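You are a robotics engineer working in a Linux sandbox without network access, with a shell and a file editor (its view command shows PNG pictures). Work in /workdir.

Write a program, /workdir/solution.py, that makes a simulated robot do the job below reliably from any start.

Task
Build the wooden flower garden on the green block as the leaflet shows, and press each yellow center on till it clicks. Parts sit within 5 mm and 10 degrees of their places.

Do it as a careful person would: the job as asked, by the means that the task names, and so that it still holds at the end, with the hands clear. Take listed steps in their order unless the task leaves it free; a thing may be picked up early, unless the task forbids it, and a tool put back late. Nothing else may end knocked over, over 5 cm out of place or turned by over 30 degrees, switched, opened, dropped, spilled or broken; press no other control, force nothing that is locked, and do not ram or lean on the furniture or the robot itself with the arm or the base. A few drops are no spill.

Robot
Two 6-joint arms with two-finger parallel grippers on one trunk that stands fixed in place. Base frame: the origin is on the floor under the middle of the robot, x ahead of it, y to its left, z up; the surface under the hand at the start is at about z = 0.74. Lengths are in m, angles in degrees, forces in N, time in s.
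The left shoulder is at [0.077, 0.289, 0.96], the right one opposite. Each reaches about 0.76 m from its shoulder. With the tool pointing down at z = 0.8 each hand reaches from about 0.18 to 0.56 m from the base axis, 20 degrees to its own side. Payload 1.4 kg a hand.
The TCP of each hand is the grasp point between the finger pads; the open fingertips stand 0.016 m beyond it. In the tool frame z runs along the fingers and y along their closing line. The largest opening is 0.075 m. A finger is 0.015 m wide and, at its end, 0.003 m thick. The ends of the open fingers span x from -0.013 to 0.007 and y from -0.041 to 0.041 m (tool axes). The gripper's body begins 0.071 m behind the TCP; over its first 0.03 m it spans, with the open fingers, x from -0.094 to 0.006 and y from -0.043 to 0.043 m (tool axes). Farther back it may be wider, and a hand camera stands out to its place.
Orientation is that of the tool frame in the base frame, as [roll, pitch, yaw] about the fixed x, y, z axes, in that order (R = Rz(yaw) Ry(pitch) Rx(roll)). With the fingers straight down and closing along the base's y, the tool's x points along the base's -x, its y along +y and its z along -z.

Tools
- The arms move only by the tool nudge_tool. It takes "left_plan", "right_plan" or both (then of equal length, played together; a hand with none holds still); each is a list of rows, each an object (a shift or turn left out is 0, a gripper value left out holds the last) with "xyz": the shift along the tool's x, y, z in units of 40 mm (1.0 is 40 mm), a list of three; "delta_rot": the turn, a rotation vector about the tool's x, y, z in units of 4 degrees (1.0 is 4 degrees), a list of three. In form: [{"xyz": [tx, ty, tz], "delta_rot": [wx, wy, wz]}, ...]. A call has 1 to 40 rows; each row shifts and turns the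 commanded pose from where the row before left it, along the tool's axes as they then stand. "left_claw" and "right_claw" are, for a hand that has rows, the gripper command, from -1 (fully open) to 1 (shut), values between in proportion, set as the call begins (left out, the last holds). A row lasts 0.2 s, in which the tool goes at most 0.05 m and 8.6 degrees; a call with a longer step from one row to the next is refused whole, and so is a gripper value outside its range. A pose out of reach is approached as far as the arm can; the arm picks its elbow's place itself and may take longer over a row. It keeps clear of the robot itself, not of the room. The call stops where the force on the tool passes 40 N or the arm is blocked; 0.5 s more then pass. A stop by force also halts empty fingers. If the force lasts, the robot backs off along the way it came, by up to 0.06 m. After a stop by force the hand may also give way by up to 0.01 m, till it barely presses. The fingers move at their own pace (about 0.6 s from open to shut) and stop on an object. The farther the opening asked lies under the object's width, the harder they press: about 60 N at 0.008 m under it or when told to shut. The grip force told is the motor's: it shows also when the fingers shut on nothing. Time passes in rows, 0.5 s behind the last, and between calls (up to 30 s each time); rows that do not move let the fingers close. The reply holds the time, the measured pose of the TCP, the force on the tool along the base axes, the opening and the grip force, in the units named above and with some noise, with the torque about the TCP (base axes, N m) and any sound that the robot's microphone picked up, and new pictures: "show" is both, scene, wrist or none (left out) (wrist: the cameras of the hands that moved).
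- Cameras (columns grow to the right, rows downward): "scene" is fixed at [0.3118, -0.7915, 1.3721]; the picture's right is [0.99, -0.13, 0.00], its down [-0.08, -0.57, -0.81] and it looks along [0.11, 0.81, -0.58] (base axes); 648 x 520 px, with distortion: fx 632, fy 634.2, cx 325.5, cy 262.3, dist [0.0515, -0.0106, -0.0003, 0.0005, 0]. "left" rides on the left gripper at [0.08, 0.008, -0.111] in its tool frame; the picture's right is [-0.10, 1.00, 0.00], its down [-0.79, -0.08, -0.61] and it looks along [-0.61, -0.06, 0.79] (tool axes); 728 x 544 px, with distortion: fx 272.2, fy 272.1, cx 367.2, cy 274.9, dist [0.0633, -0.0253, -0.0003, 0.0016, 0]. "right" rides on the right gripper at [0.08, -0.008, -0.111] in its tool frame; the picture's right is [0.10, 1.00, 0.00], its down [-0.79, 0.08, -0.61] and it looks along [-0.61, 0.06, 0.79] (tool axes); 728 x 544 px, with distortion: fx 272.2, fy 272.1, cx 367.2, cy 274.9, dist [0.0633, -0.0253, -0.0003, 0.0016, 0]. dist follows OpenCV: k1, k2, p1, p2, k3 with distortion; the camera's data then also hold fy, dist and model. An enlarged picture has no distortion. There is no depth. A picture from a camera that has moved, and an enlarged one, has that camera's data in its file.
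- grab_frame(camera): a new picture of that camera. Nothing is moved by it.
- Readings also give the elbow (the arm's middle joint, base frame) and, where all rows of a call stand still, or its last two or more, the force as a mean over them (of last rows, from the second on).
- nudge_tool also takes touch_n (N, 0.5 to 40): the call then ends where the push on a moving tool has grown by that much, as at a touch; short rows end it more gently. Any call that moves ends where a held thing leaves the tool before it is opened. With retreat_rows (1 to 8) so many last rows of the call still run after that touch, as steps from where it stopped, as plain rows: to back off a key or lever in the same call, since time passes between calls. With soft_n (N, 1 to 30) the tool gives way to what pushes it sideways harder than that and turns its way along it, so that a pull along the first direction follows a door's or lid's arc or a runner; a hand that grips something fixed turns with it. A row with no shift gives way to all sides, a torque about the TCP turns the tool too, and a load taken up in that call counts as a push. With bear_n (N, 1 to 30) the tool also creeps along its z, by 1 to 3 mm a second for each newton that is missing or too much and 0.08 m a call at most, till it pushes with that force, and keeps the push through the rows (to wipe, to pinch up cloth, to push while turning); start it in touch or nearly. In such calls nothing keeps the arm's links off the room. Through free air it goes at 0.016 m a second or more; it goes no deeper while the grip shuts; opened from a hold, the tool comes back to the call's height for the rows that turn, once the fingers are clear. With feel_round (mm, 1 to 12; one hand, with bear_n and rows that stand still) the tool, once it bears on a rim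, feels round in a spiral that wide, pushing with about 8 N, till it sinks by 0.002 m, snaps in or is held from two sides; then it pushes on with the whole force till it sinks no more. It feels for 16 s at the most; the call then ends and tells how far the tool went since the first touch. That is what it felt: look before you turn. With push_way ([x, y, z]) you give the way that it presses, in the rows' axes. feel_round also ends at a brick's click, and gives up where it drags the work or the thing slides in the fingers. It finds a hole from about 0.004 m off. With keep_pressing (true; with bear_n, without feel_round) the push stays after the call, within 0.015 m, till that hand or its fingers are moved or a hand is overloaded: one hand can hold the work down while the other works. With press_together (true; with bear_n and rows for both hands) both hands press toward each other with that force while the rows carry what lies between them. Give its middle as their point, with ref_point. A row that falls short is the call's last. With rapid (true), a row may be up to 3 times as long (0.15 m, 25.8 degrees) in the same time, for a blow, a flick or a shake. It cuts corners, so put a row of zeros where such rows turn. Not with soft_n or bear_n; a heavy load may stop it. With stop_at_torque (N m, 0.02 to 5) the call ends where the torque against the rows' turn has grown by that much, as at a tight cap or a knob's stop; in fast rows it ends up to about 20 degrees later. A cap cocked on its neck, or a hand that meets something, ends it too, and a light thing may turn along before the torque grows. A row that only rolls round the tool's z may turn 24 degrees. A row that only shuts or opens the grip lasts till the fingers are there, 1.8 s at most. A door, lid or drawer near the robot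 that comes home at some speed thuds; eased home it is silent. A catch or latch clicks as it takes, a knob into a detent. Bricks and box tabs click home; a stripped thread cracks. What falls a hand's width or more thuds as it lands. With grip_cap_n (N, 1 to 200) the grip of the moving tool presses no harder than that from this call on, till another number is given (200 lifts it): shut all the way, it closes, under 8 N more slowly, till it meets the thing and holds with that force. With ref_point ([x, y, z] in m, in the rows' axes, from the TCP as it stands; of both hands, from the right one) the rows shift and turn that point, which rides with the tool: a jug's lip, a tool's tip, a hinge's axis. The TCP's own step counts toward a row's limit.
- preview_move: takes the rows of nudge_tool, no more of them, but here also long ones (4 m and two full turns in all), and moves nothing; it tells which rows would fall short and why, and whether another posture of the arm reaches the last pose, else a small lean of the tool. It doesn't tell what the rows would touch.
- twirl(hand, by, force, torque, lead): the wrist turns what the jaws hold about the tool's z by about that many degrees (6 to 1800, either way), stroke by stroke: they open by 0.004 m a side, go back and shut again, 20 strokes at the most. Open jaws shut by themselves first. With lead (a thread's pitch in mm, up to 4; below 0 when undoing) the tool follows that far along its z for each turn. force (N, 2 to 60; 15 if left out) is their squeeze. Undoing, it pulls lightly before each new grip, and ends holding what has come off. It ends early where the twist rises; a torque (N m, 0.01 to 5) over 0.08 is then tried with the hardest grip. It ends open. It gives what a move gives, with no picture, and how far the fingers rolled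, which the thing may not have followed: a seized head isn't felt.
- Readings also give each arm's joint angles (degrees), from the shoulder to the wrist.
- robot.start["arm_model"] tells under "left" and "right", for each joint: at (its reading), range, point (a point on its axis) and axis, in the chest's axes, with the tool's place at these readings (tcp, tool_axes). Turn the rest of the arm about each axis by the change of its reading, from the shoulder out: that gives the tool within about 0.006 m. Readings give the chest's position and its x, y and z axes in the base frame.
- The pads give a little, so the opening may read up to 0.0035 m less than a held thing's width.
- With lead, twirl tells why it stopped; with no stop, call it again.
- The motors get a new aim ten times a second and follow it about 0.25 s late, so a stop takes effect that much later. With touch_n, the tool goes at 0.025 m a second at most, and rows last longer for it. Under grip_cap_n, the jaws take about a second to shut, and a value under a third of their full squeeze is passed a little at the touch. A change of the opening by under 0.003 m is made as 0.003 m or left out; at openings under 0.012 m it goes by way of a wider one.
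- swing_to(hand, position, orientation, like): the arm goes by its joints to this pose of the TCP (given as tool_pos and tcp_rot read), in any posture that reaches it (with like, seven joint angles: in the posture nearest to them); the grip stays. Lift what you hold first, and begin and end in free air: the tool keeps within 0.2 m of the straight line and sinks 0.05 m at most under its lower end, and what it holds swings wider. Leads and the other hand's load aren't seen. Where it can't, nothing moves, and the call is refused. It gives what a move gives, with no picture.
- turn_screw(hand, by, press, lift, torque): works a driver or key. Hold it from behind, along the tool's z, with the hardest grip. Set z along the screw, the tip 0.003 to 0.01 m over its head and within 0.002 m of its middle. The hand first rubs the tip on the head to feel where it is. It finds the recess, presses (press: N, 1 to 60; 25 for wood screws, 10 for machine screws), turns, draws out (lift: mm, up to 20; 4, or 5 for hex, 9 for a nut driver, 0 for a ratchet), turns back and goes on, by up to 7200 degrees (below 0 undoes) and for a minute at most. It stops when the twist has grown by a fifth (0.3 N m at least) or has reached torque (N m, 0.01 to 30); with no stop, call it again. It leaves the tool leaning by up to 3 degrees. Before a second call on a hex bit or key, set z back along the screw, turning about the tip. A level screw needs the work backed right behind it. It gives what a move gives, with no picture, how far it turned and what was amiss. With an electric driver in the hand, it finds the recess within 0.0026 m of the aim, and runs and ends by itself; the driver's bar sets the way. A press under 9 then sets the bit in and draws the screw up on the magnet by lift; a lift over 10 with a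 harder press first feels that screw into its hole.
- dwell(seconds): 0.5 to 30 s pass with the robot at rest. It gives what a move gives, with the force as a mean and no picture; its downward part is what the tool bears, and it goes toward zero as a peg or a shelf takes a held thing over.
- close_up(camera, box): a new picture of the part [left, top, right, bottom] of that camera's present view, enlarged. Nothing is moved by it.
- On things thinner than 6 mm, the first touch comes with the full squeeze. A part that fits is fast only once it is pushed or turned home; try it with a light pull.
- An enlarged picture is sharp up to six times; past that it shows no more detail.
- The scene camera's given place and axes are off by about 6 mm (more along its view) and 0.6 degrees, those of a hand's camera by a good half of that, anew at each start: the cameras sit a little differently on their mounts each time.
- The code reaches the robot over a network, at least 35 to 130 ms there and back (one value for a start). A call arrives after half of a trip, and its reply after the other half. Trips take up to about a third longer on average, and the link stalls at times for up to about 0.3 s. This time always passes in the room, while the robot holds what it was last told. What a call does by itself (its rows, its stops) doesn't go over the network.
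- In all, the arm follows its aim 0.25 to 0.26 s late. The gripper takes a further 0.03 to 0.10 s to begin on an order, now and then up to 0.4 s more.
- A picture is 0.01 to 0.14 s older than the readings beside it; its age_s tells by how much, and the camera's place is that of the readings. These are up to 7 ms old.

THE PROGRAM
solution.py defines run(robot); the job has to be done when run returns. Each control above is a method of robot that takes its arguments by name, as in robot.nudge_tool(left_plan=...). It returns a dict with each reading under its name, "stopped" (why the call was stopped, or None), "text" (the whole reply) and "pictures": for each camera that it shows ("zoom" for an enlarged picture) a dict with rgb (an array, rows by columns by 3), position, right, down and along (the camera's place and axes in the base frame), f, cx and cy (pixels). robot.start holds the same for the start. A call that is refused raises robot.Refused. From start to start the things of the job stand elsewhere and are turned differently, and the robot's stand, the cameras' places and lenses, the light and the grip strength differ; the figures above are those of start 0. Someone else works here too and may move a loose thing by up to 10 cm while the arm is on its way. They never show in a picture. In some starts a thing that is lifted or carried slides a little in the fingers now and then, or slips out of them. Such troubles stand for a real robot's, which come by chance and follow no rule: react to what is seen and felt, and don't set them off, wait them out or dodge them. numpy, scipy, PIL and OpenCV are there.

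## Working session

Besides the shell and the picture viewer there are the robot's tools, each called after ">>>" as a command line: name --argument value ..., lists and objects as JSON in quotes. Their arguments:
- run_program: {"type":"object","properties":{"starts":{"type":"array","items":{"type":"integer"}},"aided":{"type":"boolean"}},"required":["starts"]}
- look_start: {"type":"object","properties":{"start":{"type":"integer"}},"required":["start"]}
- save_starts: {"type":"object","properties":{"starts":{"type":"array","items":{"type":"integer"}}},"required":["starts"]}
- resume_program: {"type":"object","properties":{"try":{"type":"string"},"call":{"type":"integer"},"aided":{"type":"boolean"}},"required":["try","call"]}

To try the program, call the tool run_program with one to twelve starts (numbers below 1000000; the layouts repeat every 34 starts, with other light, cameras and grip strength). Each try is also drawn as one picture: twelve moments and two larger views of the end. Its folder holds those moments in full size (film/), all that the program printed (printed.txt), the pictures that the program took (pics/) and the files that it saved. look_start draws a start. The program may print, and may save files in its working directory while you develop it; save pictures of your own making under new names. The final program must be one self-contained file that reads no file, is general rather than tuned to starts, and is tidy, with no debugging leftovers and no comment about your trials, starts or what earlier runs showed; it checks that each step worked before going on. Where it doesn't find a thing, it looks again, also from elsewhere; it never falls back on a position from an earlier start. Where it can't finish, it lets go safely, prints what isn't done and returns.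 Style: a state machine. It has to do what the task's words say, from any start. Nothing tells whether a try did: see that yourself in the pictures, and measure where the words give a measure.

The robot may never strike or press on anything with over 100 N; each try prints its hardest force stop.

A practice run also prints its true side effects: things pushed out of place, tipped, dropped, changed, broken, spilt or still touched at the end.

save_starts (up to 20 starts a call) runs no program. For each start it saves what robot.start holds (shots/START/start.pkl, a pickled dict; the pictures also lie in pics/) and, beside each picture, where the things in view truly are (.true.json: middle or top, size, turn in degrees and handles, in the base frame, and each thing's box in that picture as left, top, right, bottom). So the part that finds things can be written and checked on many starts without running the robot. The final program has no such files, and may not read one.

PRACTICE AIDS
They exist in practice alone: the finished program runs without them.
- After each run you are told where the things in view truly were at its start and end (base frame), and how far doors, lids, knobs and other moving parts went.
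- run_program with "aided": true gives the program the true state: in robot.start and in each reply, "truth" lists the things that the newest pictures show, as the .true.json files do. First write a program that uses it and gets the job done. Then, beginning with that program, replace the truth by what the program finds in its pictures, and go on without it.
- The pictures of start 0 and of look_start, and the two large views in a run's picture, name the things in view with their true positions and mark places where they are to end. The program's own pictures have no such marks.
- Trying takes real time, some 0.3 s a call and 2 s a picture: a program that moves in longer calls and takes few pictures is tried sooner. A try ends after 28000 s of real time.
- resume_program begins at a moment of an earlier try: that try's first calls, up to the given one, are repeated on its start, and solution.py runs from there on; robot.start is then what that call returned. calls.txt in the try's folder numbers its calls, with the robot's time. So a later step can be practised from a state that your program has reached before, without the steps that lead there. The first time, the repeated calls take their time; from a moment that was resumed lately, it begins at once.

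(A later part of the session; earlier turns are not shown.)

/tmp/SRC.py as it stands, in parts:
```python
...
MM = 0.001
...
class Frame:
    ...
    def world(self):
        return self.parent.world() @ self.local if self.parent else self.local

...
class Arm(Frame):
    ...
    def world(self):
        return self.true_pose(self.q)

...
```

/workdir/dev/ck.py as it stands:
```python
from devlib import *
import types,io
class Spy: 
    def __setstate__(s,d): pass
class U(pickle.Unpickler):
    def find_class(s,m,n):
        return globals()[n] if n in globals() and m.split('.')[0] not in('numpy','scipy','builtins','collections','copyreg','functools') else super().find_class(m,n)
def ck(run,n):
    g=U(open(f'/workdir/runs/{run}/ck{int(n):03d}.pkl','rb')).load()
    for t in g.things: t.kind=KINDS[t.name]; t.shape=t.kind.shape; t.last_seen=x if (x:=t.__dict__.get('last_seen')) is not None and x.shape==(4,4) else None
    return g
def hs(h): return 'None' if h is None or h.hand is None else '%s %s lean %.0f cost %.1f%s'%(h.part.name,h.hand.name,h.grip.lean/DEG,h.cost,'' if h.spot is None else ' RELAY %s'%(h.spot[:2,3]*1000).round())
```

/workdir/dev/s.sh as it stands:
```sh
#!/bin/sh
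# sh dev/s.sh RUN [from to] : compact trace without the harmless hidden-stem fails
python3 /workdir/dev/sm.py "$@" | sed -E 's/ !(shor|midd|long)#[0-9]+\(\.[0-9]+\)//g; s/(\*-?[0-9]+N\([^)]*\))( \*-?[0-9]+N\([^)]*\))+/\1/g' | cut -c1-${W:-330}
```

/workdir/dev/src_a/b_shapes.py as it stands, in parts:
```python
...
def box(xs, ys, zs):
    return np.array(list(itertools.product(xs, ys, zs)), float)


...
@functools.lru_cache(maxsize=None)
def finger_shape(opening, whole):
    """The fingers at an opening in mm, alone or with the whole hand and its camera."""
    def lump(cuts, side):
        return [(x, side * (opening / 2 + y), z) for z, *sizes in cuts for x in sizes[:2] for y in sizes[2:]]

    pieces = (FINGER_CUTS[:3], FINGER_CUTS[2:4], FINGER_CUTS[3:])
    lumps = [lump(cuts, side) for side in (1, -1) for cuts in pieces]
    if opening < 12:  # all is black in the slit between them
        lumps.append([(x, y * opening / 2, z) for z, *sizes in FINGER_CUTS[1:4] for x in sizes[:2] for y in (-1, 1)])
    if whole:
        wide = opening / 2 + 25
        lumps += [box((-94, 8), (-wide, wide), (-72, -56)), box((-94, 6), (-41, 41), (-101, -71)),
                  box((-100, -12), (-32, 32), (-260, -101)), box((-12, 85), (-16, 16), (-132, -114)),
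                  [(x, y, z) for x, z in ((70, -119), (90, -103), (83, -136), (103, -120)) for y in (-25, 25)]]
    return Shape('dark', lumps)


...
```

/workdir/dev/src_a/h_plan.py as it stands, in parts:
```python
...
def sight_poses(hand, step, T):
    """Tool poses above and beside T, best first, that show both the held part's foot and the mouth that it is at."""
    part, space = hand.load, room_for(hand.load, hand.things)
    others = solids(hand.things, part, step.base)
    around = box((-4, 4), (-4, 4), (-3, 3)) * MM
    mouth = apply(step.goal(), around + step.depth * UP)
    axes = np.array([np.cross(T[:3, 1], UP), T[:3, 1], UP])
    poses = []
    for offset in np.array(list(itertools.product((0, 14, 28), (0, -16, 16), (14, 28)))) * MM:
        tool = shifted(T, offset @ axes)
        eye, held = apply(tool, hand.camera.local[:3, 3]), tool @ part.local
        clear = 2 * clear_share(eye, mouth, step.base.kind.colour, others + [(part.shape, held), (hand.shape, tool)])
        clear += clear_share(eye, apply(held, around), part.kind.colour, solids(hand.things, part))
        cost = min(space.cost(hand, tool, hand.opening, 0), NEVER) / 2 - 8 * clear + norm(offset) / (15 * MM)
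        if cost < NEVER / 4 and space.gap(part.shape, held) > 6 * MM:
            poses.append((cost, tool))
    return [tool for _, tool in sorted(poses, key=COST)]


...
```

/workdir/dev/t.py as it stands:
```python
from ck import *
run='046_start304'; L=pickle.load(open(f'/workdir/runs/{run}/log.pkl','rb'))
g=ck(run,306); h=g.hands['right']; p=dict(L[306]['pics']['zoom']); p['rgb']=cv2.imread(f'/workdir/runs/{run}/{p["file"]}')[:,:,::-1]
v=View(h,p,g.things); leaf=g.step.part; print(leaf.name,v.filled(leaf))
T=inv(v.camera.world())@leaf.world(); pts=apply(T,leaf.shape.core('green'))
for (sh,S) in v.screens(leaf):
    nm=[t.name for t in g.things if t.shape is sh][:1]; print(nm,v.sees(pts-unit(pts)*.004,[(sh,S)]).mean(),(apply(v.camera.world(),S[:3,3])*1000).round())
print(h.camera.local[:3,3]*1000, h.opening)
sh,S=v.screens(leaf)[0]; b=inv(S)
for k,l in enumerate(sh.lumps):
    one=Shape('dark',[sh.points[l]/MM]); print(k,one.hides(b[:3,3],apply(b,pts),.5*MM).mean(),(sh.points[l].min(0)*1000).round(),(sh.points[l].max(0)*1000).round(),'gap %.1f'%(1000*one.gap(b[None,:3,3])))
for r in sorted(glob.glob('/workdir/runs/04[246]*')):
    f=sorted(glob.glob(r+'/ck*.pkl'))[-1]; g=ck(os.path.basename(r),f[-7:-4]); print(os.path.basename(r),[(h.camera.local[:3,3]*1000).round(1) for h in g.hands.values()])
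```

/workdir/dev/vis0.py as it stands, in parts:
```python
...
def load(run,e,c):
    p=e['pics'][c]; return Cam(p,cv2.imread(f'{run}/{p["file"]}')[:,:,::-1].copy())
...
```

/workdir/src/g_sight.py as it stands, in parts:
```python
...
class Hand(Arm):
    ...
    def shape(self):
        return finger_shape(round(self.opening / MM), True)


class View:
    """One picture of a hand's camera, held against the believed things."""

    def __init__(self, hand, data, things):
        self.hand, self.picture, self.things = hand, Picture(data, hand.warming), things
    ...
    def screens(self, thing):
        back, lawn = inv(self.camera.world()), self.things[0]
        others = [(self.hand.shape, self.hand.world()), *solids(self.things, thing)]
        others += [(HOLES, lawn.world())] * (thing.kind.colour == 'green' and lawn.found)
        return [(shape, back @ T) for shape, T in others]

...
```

```bash
cd /workdir; export OMP_NUM_THREADS=1; grep -n "hand.shape\|self.shape\b" src/[g-j]*.py; cat > /tmp/e.py <<'EOF'
from dev.ed import *
sub(B,'''def finger_shape(opening, whole):
    """The fingers at an opening in mm, alone or with the whole hand and its camera."""''','''def finger_shape(opening, whole, camera=True):
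    """The fingers at an opening in mm, alone or with the whole hand, and that with or without its camera."""''')
sub(B,'''                  box((-100, -12), (-32, 32), (-260, -101)), box((-12, 85), (-16, 16), (-132, -114)),
                  [(x, y, z)''','''                  box((-100, -12), (-32, 32), (-260, -101))]
    if whole and camera:
        lumps += [box((-12, 85), (-16, 16), (-132, -114)),
                  [(x, y, z)''')
sub(G,'''        return finger_shape(round(self.opening / MM), True)
''','''        return finger_shape(round(self.opening / MM), True)

    @property
    def screen(self):
        """As much of the hand as can be in its own camera's way."""
        return finger_shape(round(self.opening / MM), True, False)
''')
sub(G,'[(self.hand.shape, self.hand.world())','[(self.hand.screen, self.hand.world())')
sub(H,'(hand.shape, tool)])','(hand.screen, tool)])')
EOF
PYTHONPATH=. python3 /tmp/e.py; awk 'length>120{print FILENAME": "FNR}' src/*.py; python3 dev/t.py | head -1; sed -n 1,36p src/b_shapes.py
```

```text
src/g_sight.py:51:        others = [(self.hand.shape, self.hand.world()), *solids(self.things, thing)]
src/h_plan.py:340:        clear = 2 * clear_share(eye, mouth, step.base.kind.colour, others + [(part.shape, held), (hand.shape, tool)])
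src/h_plan.py:356:        if cost < NEVER and space.gap(hand.shape, T) > 0.015:
leaf (np.float64(0.8083333333333333), np.float64(1.0))

# --------------------------------------------------------------------------
# Shapes of the parts and of the hand, as unions of convex lumps (given in mm)
# --------------------------------------------------------------------------

class Shape:
    """Lumps with a colour each.

    A shape with rims has a flat upper face with holes in it.  Ridges are points on edges that run along y.
    """

    def __init__(self, colours, lumps, rims=(), ridges=()):
        self.ridges = np.reshape(ridges, (-1, 3)) * MM
        pieces = [np.asarray(piece, float) * MM for piece in (*lumps, *rims)]
        self.points = np.vstack(pieces)
        numbers = np.split(np.arange(len(self.points)), np.cumsum([len(piece) for piece in pieces])[:-1])
        self.lumps, self.rims = numbers[:len(lumps)], numbers[len(lumps):]
        self.tops = [lump[self.points[lump, 2] == self.points[lump, 2].max()] for lump in self.lumps if rims]
        self.colours = [colours] * len(lumps) if isinstance(colours, str) else colours
        self.hulls = [ConvexHull(piece) for piece in pieces[:len(lumps)]]
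        faces = [np.unique(hull.equations.round(6), axis=0) for hull in self.hulls]
        self.faces, self.firsts = np.vstack(faces), np.cumsum([0] + [len(f) for f in faces[:-1]])
        self.corners = self.points[::1 + len(self.points) // 150]
        self.middle = (self.points.min(0) + self.points.max(0)) / 2
        self.radius = norm(self.points - self.middle, axis=1).max()

    def cloud(self):
        """Points spread over the surface."""
        triangles = np.vstack([hull.points[hull.simplices] for hull in self.hulls])
        shares = np.array([(i, j, 40 - i - j) for i in range(41) for j in range(41 - i)]) / 40
        points = np.vstack([self.points, (shares @ triangles).reshape(-1, 3)])
        cell = 9 * MM if self.radius > 0.1 else 5 * MM
        return points[np.unique(np.floor(points / cell), axis=0, return_index=True)[1]]

    @functools.lru_cache(maxsize=None)
```

```bash
cd /workdir; for r in 303 305 306 307 308; do echo == $r; W=240 sh dev/s.sh 046_start$r | grep -E '!|X |\?' ; done; python3 - <<'EOF'
import pickle
L=pickle.load(open('runs/046_start305/log.pkl','rb'))
print(L[514]['text'][:600]); print(L[514]['stopped'])
EOF
```

```text
== 303
@272 red blossom R 15 c1.6: S@280 (0.5,1.8 t0)>-0 {1/3 !0/4 ?} I@296 {0/-0 -0/-1 ?} I@298 {0/-0 -0/-0 ?} I@300 {0/0 -0/-1 -0/-0}
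@364 center L 22 x-4 c4.3: S@373 (-0.9,-0.8 t0)>3 *19N(2,2) {0/-0 !-12/-1 3/0 0/1}
@401 red blossom R 22 c3.7: <STRAIGHTEN @408> {0/-0 !-13/0 !-21/-0 0/1}
@417 red blossom R 15 c3.2: <STRAIGHTEN @423> {0/-0 !-13/-0 ? 0/1} I@435 {0/0 !-12/-0 !-9/-0 0/1}
@452 center R 35 x-6 c4.6: S@464 !cent#465(.67) S@466 (0.6,1.8 t0)>9X S@478 !cent#479(.64) (-0.3,0.5 t0)>3 *13N(-2,-0) {0/0 0/-0 ? 0/1} I@508 {0/-0 1/-1 0/-0 0/1} I@510 {0/-0 0/0 1/0 1/1} I@512 {0/0 -2/-0 2/0 1/1} I@514 {0/-0 -3/-1 -3/-0 0/
== 305
@10 fence R 8 x-1 c1.7: S@21 !fenc#22(.81) (0.4,0.0 t0)>0 {0/1}
@120 short stem R 15 x-3 c0.4: S@130 (0.7,0.6 t0)>17X S@155 (-0.7,1.2 t0)>-0 {0/-0}
@336 red blossom R 0 x0 c3.1: S@345 (0.6,-0.6 t0)>18X S@357 (0.3,-0.4 t0)>17X S@367 (0.2,-1.3 t0)>-0 {0/1 -1/0 -0/-0}
@420 center L 8 x-1 c1.1: S@430 (0.4,-0.1 t0)>9X S@438 (-1.1,0.7 t1)>2 *12N(-1,-2) {0/-0 0/-1 0/-0 0/1}
@516 center R -8 x1 c5.5: S@529 (0.8,1.1 t0)>4 *16N(-2,3) !leaf#558(.17) {? ? 0/-0 0/2} I@558 {0/-0 -0/-1 0/-0 1/1} I@560 {0/-0 -0/-0 ? 1/1} I@562 {0/-0 2/0 2/0 1/1} I@564 {0/-0 -0/-0 0/-0 1/1} I@566 {0/-0 0/-0 0/0 0/1} I@568 {0/1} I@570 {0
== 306
@97 middling stem R 15 x-3 c0.4: S@107 (0.5,0.9 t0)>0 {?} I@124 {1/0}
@264 pink blossom L 29 c1.3: S@272 (-0.5,0.1 t0)>16X S@281 (-0.3,0.1 t3)>-0 {3/-0 1/-1 0/-0}
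@295 red blossom R 15 c2.5: S@305 (1.4,0.0 t0)>18X S@319 (1.3,-0.4 t0)>0 {0/0 -1/-1 -0/-0}
@362 center R 8 x-1 c1.7: S@370 (-0.3,0.6 t3)>9X S@384 (0.6,-0.3 t2)>4 *19N(-2,1) {0/-0 1/0 -0/-0 0/1}
@411 center R 15 x-3 c1.5: S@419 (0.3,-0.7 t0)>10X S@433 (1.7,0.4 t0)>2 *15N(-1,1) {0/-0 -1/-1 -1/-0 0/1}
== 307
@375 center R 0 x0 c2.2: S@385 (0.4,-1.5 t0)>3 *16N(0,-2) !leaf#409(.07) {0/-0 ? 0/-1 1/2} I@409 {0/-0 0/-0 0/-0 0/1}
== 308
@251 leaf R 29 c2.4: S@263 (-0.1,0.3 t0)>42X S@296 (-1.3,-0.4 t3)>1 !leaf#325(.02) {3/0 !-66/-0}
@325 leaf L 29 c1.5: <STRAIGHTEN @332> {1/-0 !-16/0}
@486 center R 15 x-3 c1.9: S@497 (-1.2,0.6 t0)>10X S@511 (-1.3,-0.6 t0)>10X S@527 (-0.8,0.2 t0)>2 *8N(-2,1) {1/-0 0/1 0/-0 0/2}
@548 center R 35 x-6 c4.3: S@557 (0.9,-0.6 t0)>9X S@569 (0.5,1.1 t0)>3 *20N(0,1) {0/-0 -0/-0 -0/0 0/1} I@602 {0/-0 0/-0 -1/0 1/1} I@604 {0/0 -0/0 0/0 0/1} I@606 {0/-1 -0/-1 -1/-0 0/0} I@608 {1/-0} I@611 {-0/0} <FINISH @614 t1011>
time: 828.8
left_tool_pos: [0.258, 0.3794, 1.0409]
left_tcp_rot: [-179.7, 15.3, 180.0]
left_ft_force: [0.7, -0.2, 0.5]
left_moment: [0.02, -0.01, 0.02]
left_opening: 0.0283
left_finger_force: 0.0
left_joint angles: [-22.2, -15.0, 0.0, 102.8, 78.1, 84.0, -21.5]
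left_elbow: [0.0151, 0.282, 1.2149]
right_tool_pos: [0.2127, 0.0118, 0.7904]
right_tcp_rot: [178.4, 12.9, -87.3]
right_ft_force: [-0.1, 0.1, 0.6]
right_moment: [-0.04, -0.01, -0.02]
right_opening: 0.0368
right_finger_force: 0.1
right_joint angles: [63.7, 28.1, 0.0, 114.5, 26.8, 82.4, -28.5]
right_elbow: [0.124, -0.171, 1.1929]
right hand
None
```

>>> run_program --starts '[411,412,413,414,415,416]'

```text
start 411: the program ran to its end; ended at 868 s after 527 calls; force stops 0; side effects: none; picture: runs/047_start411/film.png
truly, at the start (base frame, m): lawn block middle [0.312, -0.093, 0.753], turned -98.0 degrees; short stem middle [0.312, -0.33, 0.797], turned -158.0 degrees; leaf pair middle [0.512, -0.047, 0.744], turned -93.0 degrees; pink blossom middle [0.228, 0.137, 0.744], turned -73.0 degrees; long stem middle [0.358, -0.311, 0.83], turned -158.0 degrees; leaf pair middle [0.488, 0.241, 0.744], turned -80.0 degrees; purple blossom middle [0.488, 0.085, 0.744], turned -69.0 degrees; middling stem middle [0.269, -0.347, 0.813], turned -161.0 degrees; leaf pair middle [0.436, -0.278, 0.744], turned -178.0 degrees; red blossom middle [0.54, -0.153, 0.744], turned 0.0 degrees; picket fence middle [0.272, -0.298, 0.776], turned -158.0 degrees; wooden toadstool middle [0.467, -0.368, 0.766], turned -122.0 degrees; flower center middle [0.348, 0.121, 0.748], turned 106.0 degrees; flower center middle [0.456, -0.034, 0.748], turned -92.0 degrees; flower center middle [0.435, -0.199, 0.748], turned -65.0 degrees; stem block middle [0.281, -0.318, 0.752], turned -158.0 degrees
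truly, at the end (base frame, m): lawn block middle [0.312, -0.093, 0.753], turned -98.0 degrees; short stem middle [0.351, -0.023, 0.799], turned -110.0 degrees; leaf pair middle [0.35, -0.023, 0.795], turned -98.0 degrees; pink blossom middle [0.351, -0.023, 0.837], turned 22.0 degrees; long stem middle [0.34, -0.097, 0.832], turned -110.0 degrees; leaf pair middle [0.34, -0.097, 0.86], turned -96.0 degrees; purple blossom middle [0.34, -0.097, 0.902], turned -156.0 degrees; middling stem middle [0.33, -0.171, 0.814], turned -158.0 degrees; leaf pair middle [0.33, -0.171, 0.825], turned 82.0 degrees; red blossom middle [0.331, -0.171, 0.867], turned -38.0 degrees; picket fence middle [0.282, -0.053, 0.778], turned -98.0 degrees; wooden toadstool middle [0.271, -0.164, 0.774], turned -160.0 degrees; flower center middle [0.351, -0.023, 0.851], turned 111.0 degrees; flower center middle [0.33, -0.171, 0.881], turned -129.0 degrees; flower center middle [0.34, -0.097, 0.916], turned -120.0 degrees; stem block middle [0.28, -0.317, 0.752], turned -158.0 degrees

start 412: the program ran to its end; ended at 833 s after 511 calls; force stops 0; side effects: none; picture: runs/047_start412/film.png
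truly, at the start (base frame, m): lawn block middle [0.32, -0.136, 0.753], turned -90.0 degrees; short stem middle [0.375, -0.384, 0.797], turned 178.0 degrees; leaf pair middle [0.267, 0.08, 0.744], turned -69.0 degrees; pink blossom middle [0.334, 0.176, 0.744], turned 169.0 degrees; long stem middle [0.425, -0.386, 0.83], turned 178.0 degrees; leaf pair middle [0.249, 0.181, 0.744], turned 177.0 degrees; purple blossom middle [0.367, 0.079, 0.744], turned 148.0 degrees; middling stem middle [0.325, -0.382, 0.812], turned 178.0 degrees; leaf pair middle [0.492, -0.132, 0.744], turned 174.0 degrees; red blossom middle [0.468, -0.062, 0.744], turned -48.0 degrees; picket fence middle [0.351, -0.339, 0.776], turned 178.0 degrees; wooden toadstool middle [0.442, -0.231, 0.766], turned -104.0 degrees; flower center middle [0.189, -0.004, 0.748], turned -30.0 degrees; flower center middle [0.228, -0.117, 0.748], turned 141.0 degrees; flower center middle [0.525, 0.073, 0.748], turned 74.0 degrees; worn pad middle [0.25, 0.295, 0.744], turned 180.0 degrees
truly, at the end (base frame, m): lawn block middle [0.32, -0.136, 0.753], turned -90.0 degrees; short stem middle [0.349, -0.061, 0.799], turned -151.0 degrees; leaf pair middle [0.348, -0.211, 0.825], turned -89.0 degrees; pink blossom middle [0.349, -0.061, 0.837], turned 149.0 degrees; long stem middle [0.348, -0.136, 0.832], turned -136.0 degrees; leaf pair middle [0.348, -0.136, 0.86], turned 90.0 degrees; purple blossom middle [0.348, -0.136, 0.902], turned 150.0 degrees; middling stem middle [0.347, -0.212, 0.814], turned -148.0 degrees; leaf pair middle [0.349, -0.062, 0.795], turned 89.0 degrees; red blossom middle [0.348, -0.211, 0.867], turned -89.0 degrees; picket fence middle [0.285, -0.1, 0.778], turned -90.0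 degrees; wooden toadstool middle [0.288, -0.212, 0.774], turned -79.0 degrees; flower center middle [0.348, -0.136, 0.916], turned 90.0 degrees; flower center middle [0.347, -0.211, 0.881], turned 93.0 degrees; flower center middle [0.349, -0.061, 0.851], turned 149.0 degrees; new pad middle [0.27, 0.39, 0.744], turned 180.0 degrees

start 413: the program ran to its end; ended at 1008 s after 600 calls; force stops 0; side effects: none; picture: runs/047_start413/film.png
truly, at the start (base frame, m): lawn block middle [0.421, -0.092, 0.753], turned -85.0 degrees; short stem middle [0.475, -0.297, 0.797], turned 180.0 degrees; leaf pair middle [0.532, 0.308, 0.744], turned -27.0 degrees; pink blossom middle [0.645, 0.132, 0.744], turned -24.0 degrees; long stem middle [0.525, -0.297, 0.83], turned 180.0 degrees; leaf pair middle [0.559, 0.127, 0.744], turned -102.0 degrees; purple blossom middle [0.31, 0.213, 0.744], turned 138.0 degrees; middling stem middle [0.425, -0.297, 0.812], turned 180.0 degrees; leaf pair middle [0.609, -0.066, 0.744], turned -156.0 degrees; red blossom middle [0.638, -0.219, 0.744], turned -57.0 degrees; picket fence middle [0.45, -0.253, 0.776], turned 180.0 degrees; wooden toadstool middle [0.558, -0.352, 0.766], turned -116.0 degrees; flower center middle [0.466, 0.123, 0.748], turned -57.0 degrees; flower center middle [0.403, 0.256, 0.748], turned 135.0 degrees; flower center middle [0.529, -0.03, 0.748], turned -151.0 degrees; stem block middle [0.45, -0.275, 0.752], turned 180.0 degrees
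truly, at the end (base frame, m): lawn block middle [0.421, -0.092, 0.753], turned -85.0 degrees; short stem middle [0.442, -0.015, 0.799], turned -160.0 degrees; leaf pair middle [0.456, -0.164, 0.825], turned -85.0 degrees; pink blossom middle [0.442, -0.015, 0.837], turned -85.0 degrees; long stem middle [0.448, -0.09, 0.832], turned -157.0 degrees; leaf pair middle [0.441, -0.015, 0.795], turned -84.0 degrees; purple blossom middle [0.448, -0.09, 0.902], turned 97.0 degrees; middling stem middle [0.456, -0.164, 0.814], turned -156.0 degrees; leaf pair middle [0.448, -0.09, 0.86], turned -85.0 degrees; red blossom middle [0.455, -0.164, 0.867], turned -25.0 degrees; picket fence middle [0.382, -0.061, 0.778], turned -85.0 degrees; wooden toadstool middle [0.397, -0.171, 0.774], turned -103.0 degrees; flower center middle [0.442, -0.015, 0.851], turned -38.0 degrees; flower center middle [0.456, -0.164, 0.881], turned 112.0 degrees; flower center middle [0.448, -0.09, 0.916], turned 54.0 degrees; worn pad middle [0.35, 0.395, 0.744], turned 180.0 degrees

start 414: the program ran to its end; ended at 827 s after 483 calls; force stops 0; side effects: none; picture: runs/047_start414/film.png
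truly, at the start (base frame, m): lawn block middle [0.324, -0.187, 0.753], turned 105.0 degrees; short stem middle [0.403, -0.426, 0.797], turned -176.0 degrees; leaf pair middle [0.327, 0.067, 0.744], turned 145.0 degrees; pink blossom middle [0.448, 0.195, 0.744], turned 94.0 degrees; long stem middle [0.453, -0.423, 0.83], turned -176.0 degrees; leaf pair middle [0.533, 0.049, 0.744], turned 32.0 degrees; purple blossom middle [0.406, -0.013, 0.744], turned -164.0 degrees; middling stem middle [0.353, -0.429, 0.812], turned -176.0 degrees; leaf pair middle [0.542, -0.152, 0.744], turned -20.0 degrees; red blossom middle [0.457, -0.12, 0.744], turned -7.0 degrees; picket fence middle [0.375, -0.384, 0.776], turned -176.0 degrees; wooden toadstool middle [0.452, -0.268, 0.766], turned 38.0 degrees; flower center middle [0.369, 0.199, 0.748], turned 67.0 degrees; flower center middle [0.458, 0.065, 0.748], turned 17.0 degrees; flower center middle [0.496, -0.06, 0.748], turned 168.0 degrees; stem block middle [0.376, -0.406, 0.752], turned -176.0 degrees
truly, at the end (base frame, m): lawn block middle [0.324, -0.187, 0.753], turned 105.0 degrees; short stem middle [0.316, -0.266, 0.799], turned -136.0 degrees; leaf pair middle [0.316, -0.266, 0.795], turned 105.0 degrees; pink blossom middle [0.316, -0.266, 0.837], turned -75.0 degrees; long stem middle [0.297, -0.194, 0.832], turned -135.0 degrees; leaf pair middle [0.296, -0.194, 0.86], turned -75.0 degrees; purple blossom middle [0.297, -0.194, 0.902], turned -135.0 degrees; middling stem middle [0.277, -0.122, 0.814], turned -105.0 degrees; leaf pair middle [0.277, -0.122, 0.825], turned -75.0 degrees; red blossom middle [0.277, -0.122, 0.867], turned -15.0 degrees; picket fence middle [0.366, -0.212, 0.778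], turned 105.0 degrees; wooden toadstool middle [0.334, -0.105, 0.774], turned 79.0 degrees; flower center middle [0.277, -0.122, 0.881], turned 29.0 degrees; flower center middle [0.297, -0.194, 0.916], turned -93.0 degrees; flower center middle [0.316, -0.266, 0.851], turned 89.0 degrees; new pad middle [0.32, 0.39, 0.744], turned 180.0 degrees

start 415: the program ran to its end; ended at 910 s after 537 calls; force stops 0; side effects: none; picture: runs/047_start415/film.png
truly, at the start (base frame, m): lawn block middle [0.41, -0.141, 0.753], turned -106.0 degrees; short stem middle [0.441, -0.395, 0.797], turned 173.0 degrees; leaf pair middle [0.339, 0.041, 0.744], turned -144.0 degrees; pink blossom middle [0.495, 0.181, 0.744], turned -132.0 degrees; long stem middle [0.49, -0.401, 0.83], turned 173.0 degrees; leaf pair middle [0.454, 0.089, 0.744], turned -132.0 degrees; purple blossom middle [0.615, 0.013, 0.744], turned 154.0 degrees; middling stem middle [0.391, -0.389, 0.812], turned 173.0 degrees; leaf pair middle [0.542, -0.224, 0.744], turned 11.0 degrees; red blossom middle [0.635, 0.127, 0.744], turned -69.0 degrees; picket fence middle [0.421, -0.349, 0.776], turned 173.0 degrees; wooden toadstool middle [0.546, -0.459, 0.766], turned -9.0 degrees; flower center middle [0.55, -0.094, 0.748], turned 159.0 degrees; flower center middle [0.613, -0.176, 0.748], turned -24.0 degrees; flower center middle [0.333, 0.106, 0.748], turned 128.0 degrees; stem block middle [0.418, -0.37, 0.752], turned 173.0 degrees
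truly, at the end (base frame, m): lawn block middle [0.41, -0.141, 0.753], turned -106.0 degrees; short stem middle [0.458, -0.077, 0.799], turned 179.0 degrees; leaf pair middle [0.416, -0.221, 0.825], turned -106.0 degrees; pink blossom middle [0.458, -0.077, 0.837], turned -166.0 degrees; long stem middle [0.437, -0.149, 0.832], turned -151.0 degrees; leaf pair middle [0.437, -0.15, 0.86], turned -107.0 degrees; purple blossom middle [0.438, -0.149, 0.902], turned -166.0 degrees; middling stem middle [0.416, -0.221, 0.814], turned 179.0 degrees; leaf pair middle [0.459, -0.077, 0.795], turned 74.0 degrees; red blossom middle [0.416, -0.221, 0.867], turned -46.0 degrees; picket fence middle [0.386, -0.098, 0.778], turned -106.0 degrees; wooden toadstool middle [0.359, -0.205, 0.774], turned 45.0 degrees; flower center middle [0.437, -0.15, 0.916], turned 147.0 degrees; flower center middle [0.416, -0.221, 0.881], turned 35.0 degrees; flower center middle [0.458, -0.077, 0.851], turned 118.0 degrees; new pad middle [0.37, 0.39, 0.744], turned 180.0 degrees

start 416: the program ran to its end; ended at 954 s after 591 calls; force stops 0; side effects: none; picture: runs/047_start416/film.png
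truly, at the start (base frame, m): lawn block middle [0.395, -0.106, 0.753], turned -97.0 degrees; short stem middle [0.444, -0.439, 0.797], turned 179.0 degrees; leaf pair middle [0.442, 0.178, 0.744], turned 135.0 degrees; pink blossom middle [0.481, 0.076, 0.744], turned -99.0 degrees; long stem middle [0.494, -0.439, 0.83], turned 179.0 degrees; leaf pair middle [0.635, 0.047, 0.744], turned 38.0 degrees; purple blossom middle [0.543, -0.012, 0.744], turned -157.0 degrees; middling stem middle [0.394, -0.438, 0.812], turned 179.0 degrees; leaf pair middle [0.63, -0.016, 0.744], turned -165.0 degrees; red blossom middle [0.532, -0.105, 0.744], turned 137.0 degrees; picket fence middle [0.42, -0.395, 0.776], turned 179.0 degrees; wooden toadstool middle [0.568, -0.257, 0.766], turned -159.0 degrees; flower center middle [0.316, 0.068, 0.748], turned -123.0 degrees; flower center middle [0.355, 0.233, 0.748], turned 34.0 degrees; flower center middle [0.559, 0.182, 0.748], turned -174.0 degrees; stem block middle [0.419, -0.417, 0.752], turned 179.0 degrees
truly, at the end (base frame, m): lawn block middle [0.395, -0.106, 0.753], turned -97.0 degrees; short stem middle [0.432, -0.036, 0.799], turned -156.0 degrees; leaf pair middle [0.432, -0.036, 0.795], turned 83.0 degrees; pink blossom middle [0.433, -0.036, 0.837], turned -97.0 degrees; long stem middle [0.423, -0.11, 0.832], turned -141.0 degrees; leaf pair middle [0.423, -0.11, 0.86], turned 83.0 degrees; purple blossom middle [0.423, -0.109, 0.902], turned -157.0 degrees; middling stem middle [0.413, -0.184, 0.814], turned -156.0 degrees; leaf pair middle [0.413, -0.184, 0.825], turned -97.0 degrees; red blossom middle [0.413, -0.184, 0.867], turned -97.0 degrees; picket fence middle [0.365, -0.067, 0.778],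 turned -97.0 degrees; wooden toadstool middle [0.355, -0.177, 0.774], turned -101.0 degrees; flower center middle [0.432, -0.036, 0.851], turned -112.0 degrees; flower center middle [0.413, -0.184, 0.881], turned 38.0 degrees; flower center middle [0.423, -0.11, 0.916], turned 173.0 degrees; new pad middle [0.37, 0.39, 0.744], turned 180.0 degrees
```

```bash
cd /workdir && md5sum solution.py dev/final_b.py && cat src/*.py | md5sum && ls runs | tail -15 && sed -n 1,60p dev/judge.py
```

```text
3a5d28e9f0be720e933537955f9d80db  solution.py
3a5d28e9f0be720e933537955f9d80db  dev/final_b.py
3a5d28e9f0be720e933537955f9d80db  -
046_start305
046_start306
046_start307
046_start308
047_start411
047_start412
047_start413
047_start414
047_start415
047_start416
mock0
mock1
mock18
mock2
mock4
# reads lines "START L x y yaw; k x y z yaw; ..." (mm, degrees; k: s stem, l leaf, p/u/r blossom, f, t, c) from a report
import sys,numpy as np
P={'s':[(-75,28,799.5),(0,28,832),(75,28,814.5)],'l':[(-75,28,795.5),(0,28,860.5),(75,28,825.5)],'p':[(-75,28,837.5)],'u':[(0,28,902.5)],'r':[(75,28,867.5)],
   'c':[(-75,28,851),(0,28,916),(75,28,881)],'f':[(-35,-35,778)],'t':[(76,-31,774.5)]}
for line in sys.stdin:
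    if not line.strip(): continue
    head,*parts=[p.split() for p in line.split(';') if p.strip()]; x0,y0,a=map(float,head[2:]); c,s=np.cos(np.radians(a)),np.sin(np.radians(a)); got={}
    for k,*v in parts:
        v=list(map(float,v)); p=np.array([c*(v[0]-x0)+s*(v[1]-y0),-s*(v[0]-x0)+c*(v[1]-y0),v[2]])
        d,i=min((np.linalg.norm(p-q),i) for i,q in enumerate(P[k])); per={'l':180,'f':180,'p':60,'u':60,'r':60}.get(k)
        got[k+str(i)]=(d,abs((v[3]-a+per/2)%per-per/2) if per else 0)
    wd=max(got,key=lambda k:got[k][0]); wa=max(got,key=lambda k:got[k][1])
    print(head[0],'places %d/14'%len(got),'worst %.1f mm (%s) %.0f deg (%s)'%(got[wd][0],wd,got[wa][1],wa),'OK' if len(got)==14 and got[wd][0]<=5 and got[wa][1]<=10 else 'FAIL')
```

```bash
cd /workdir && md5sum solution.py dev/final_b.py && ls runs | tail -12 && for r in runs/047_*; do echo $r calls $(wc -l < $r/calls.txt) swings $(grep -c swing_to $r/calls.txt) printed $(wc -c < $r/printed.txt); tail -1 $r/calls.txt | cut -c1-100; done; ls runs/047_start411
```

```text
3a5d28e9f0be720e933537955f9d80db  solution.py
3a5d28e9f0be720e933537955f9d80db  dev/final_b.py
046_start308
047_start411
047_start412
047_start413
047_start414
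047_start415
047_start416
mock0
mock1
mock18
mock2
mock4
runs/047_start411 calls 527 swings 0 printed 0
527 867.6 s nudge_tool
runs/047_start412 calls 511 swings 0 printed 0
511 833.2 s nudge_tool
runs/047_start413 calls 600 swings 0 printed 0
600 1008.4 s nudge_tool
runs/047_start414 calls 483 swings 0 printed 0
483 827.0 s nudge_tool
runs/047_start415 calls 537 swings 0 printed 0
537 909.7 s nudge_tool
runs/047_start416 calls 591 swings 0 printed 0
591 953.9 s nudge_tool
calls.txt
film
film.png
pics
printed.txt
solution.py
```

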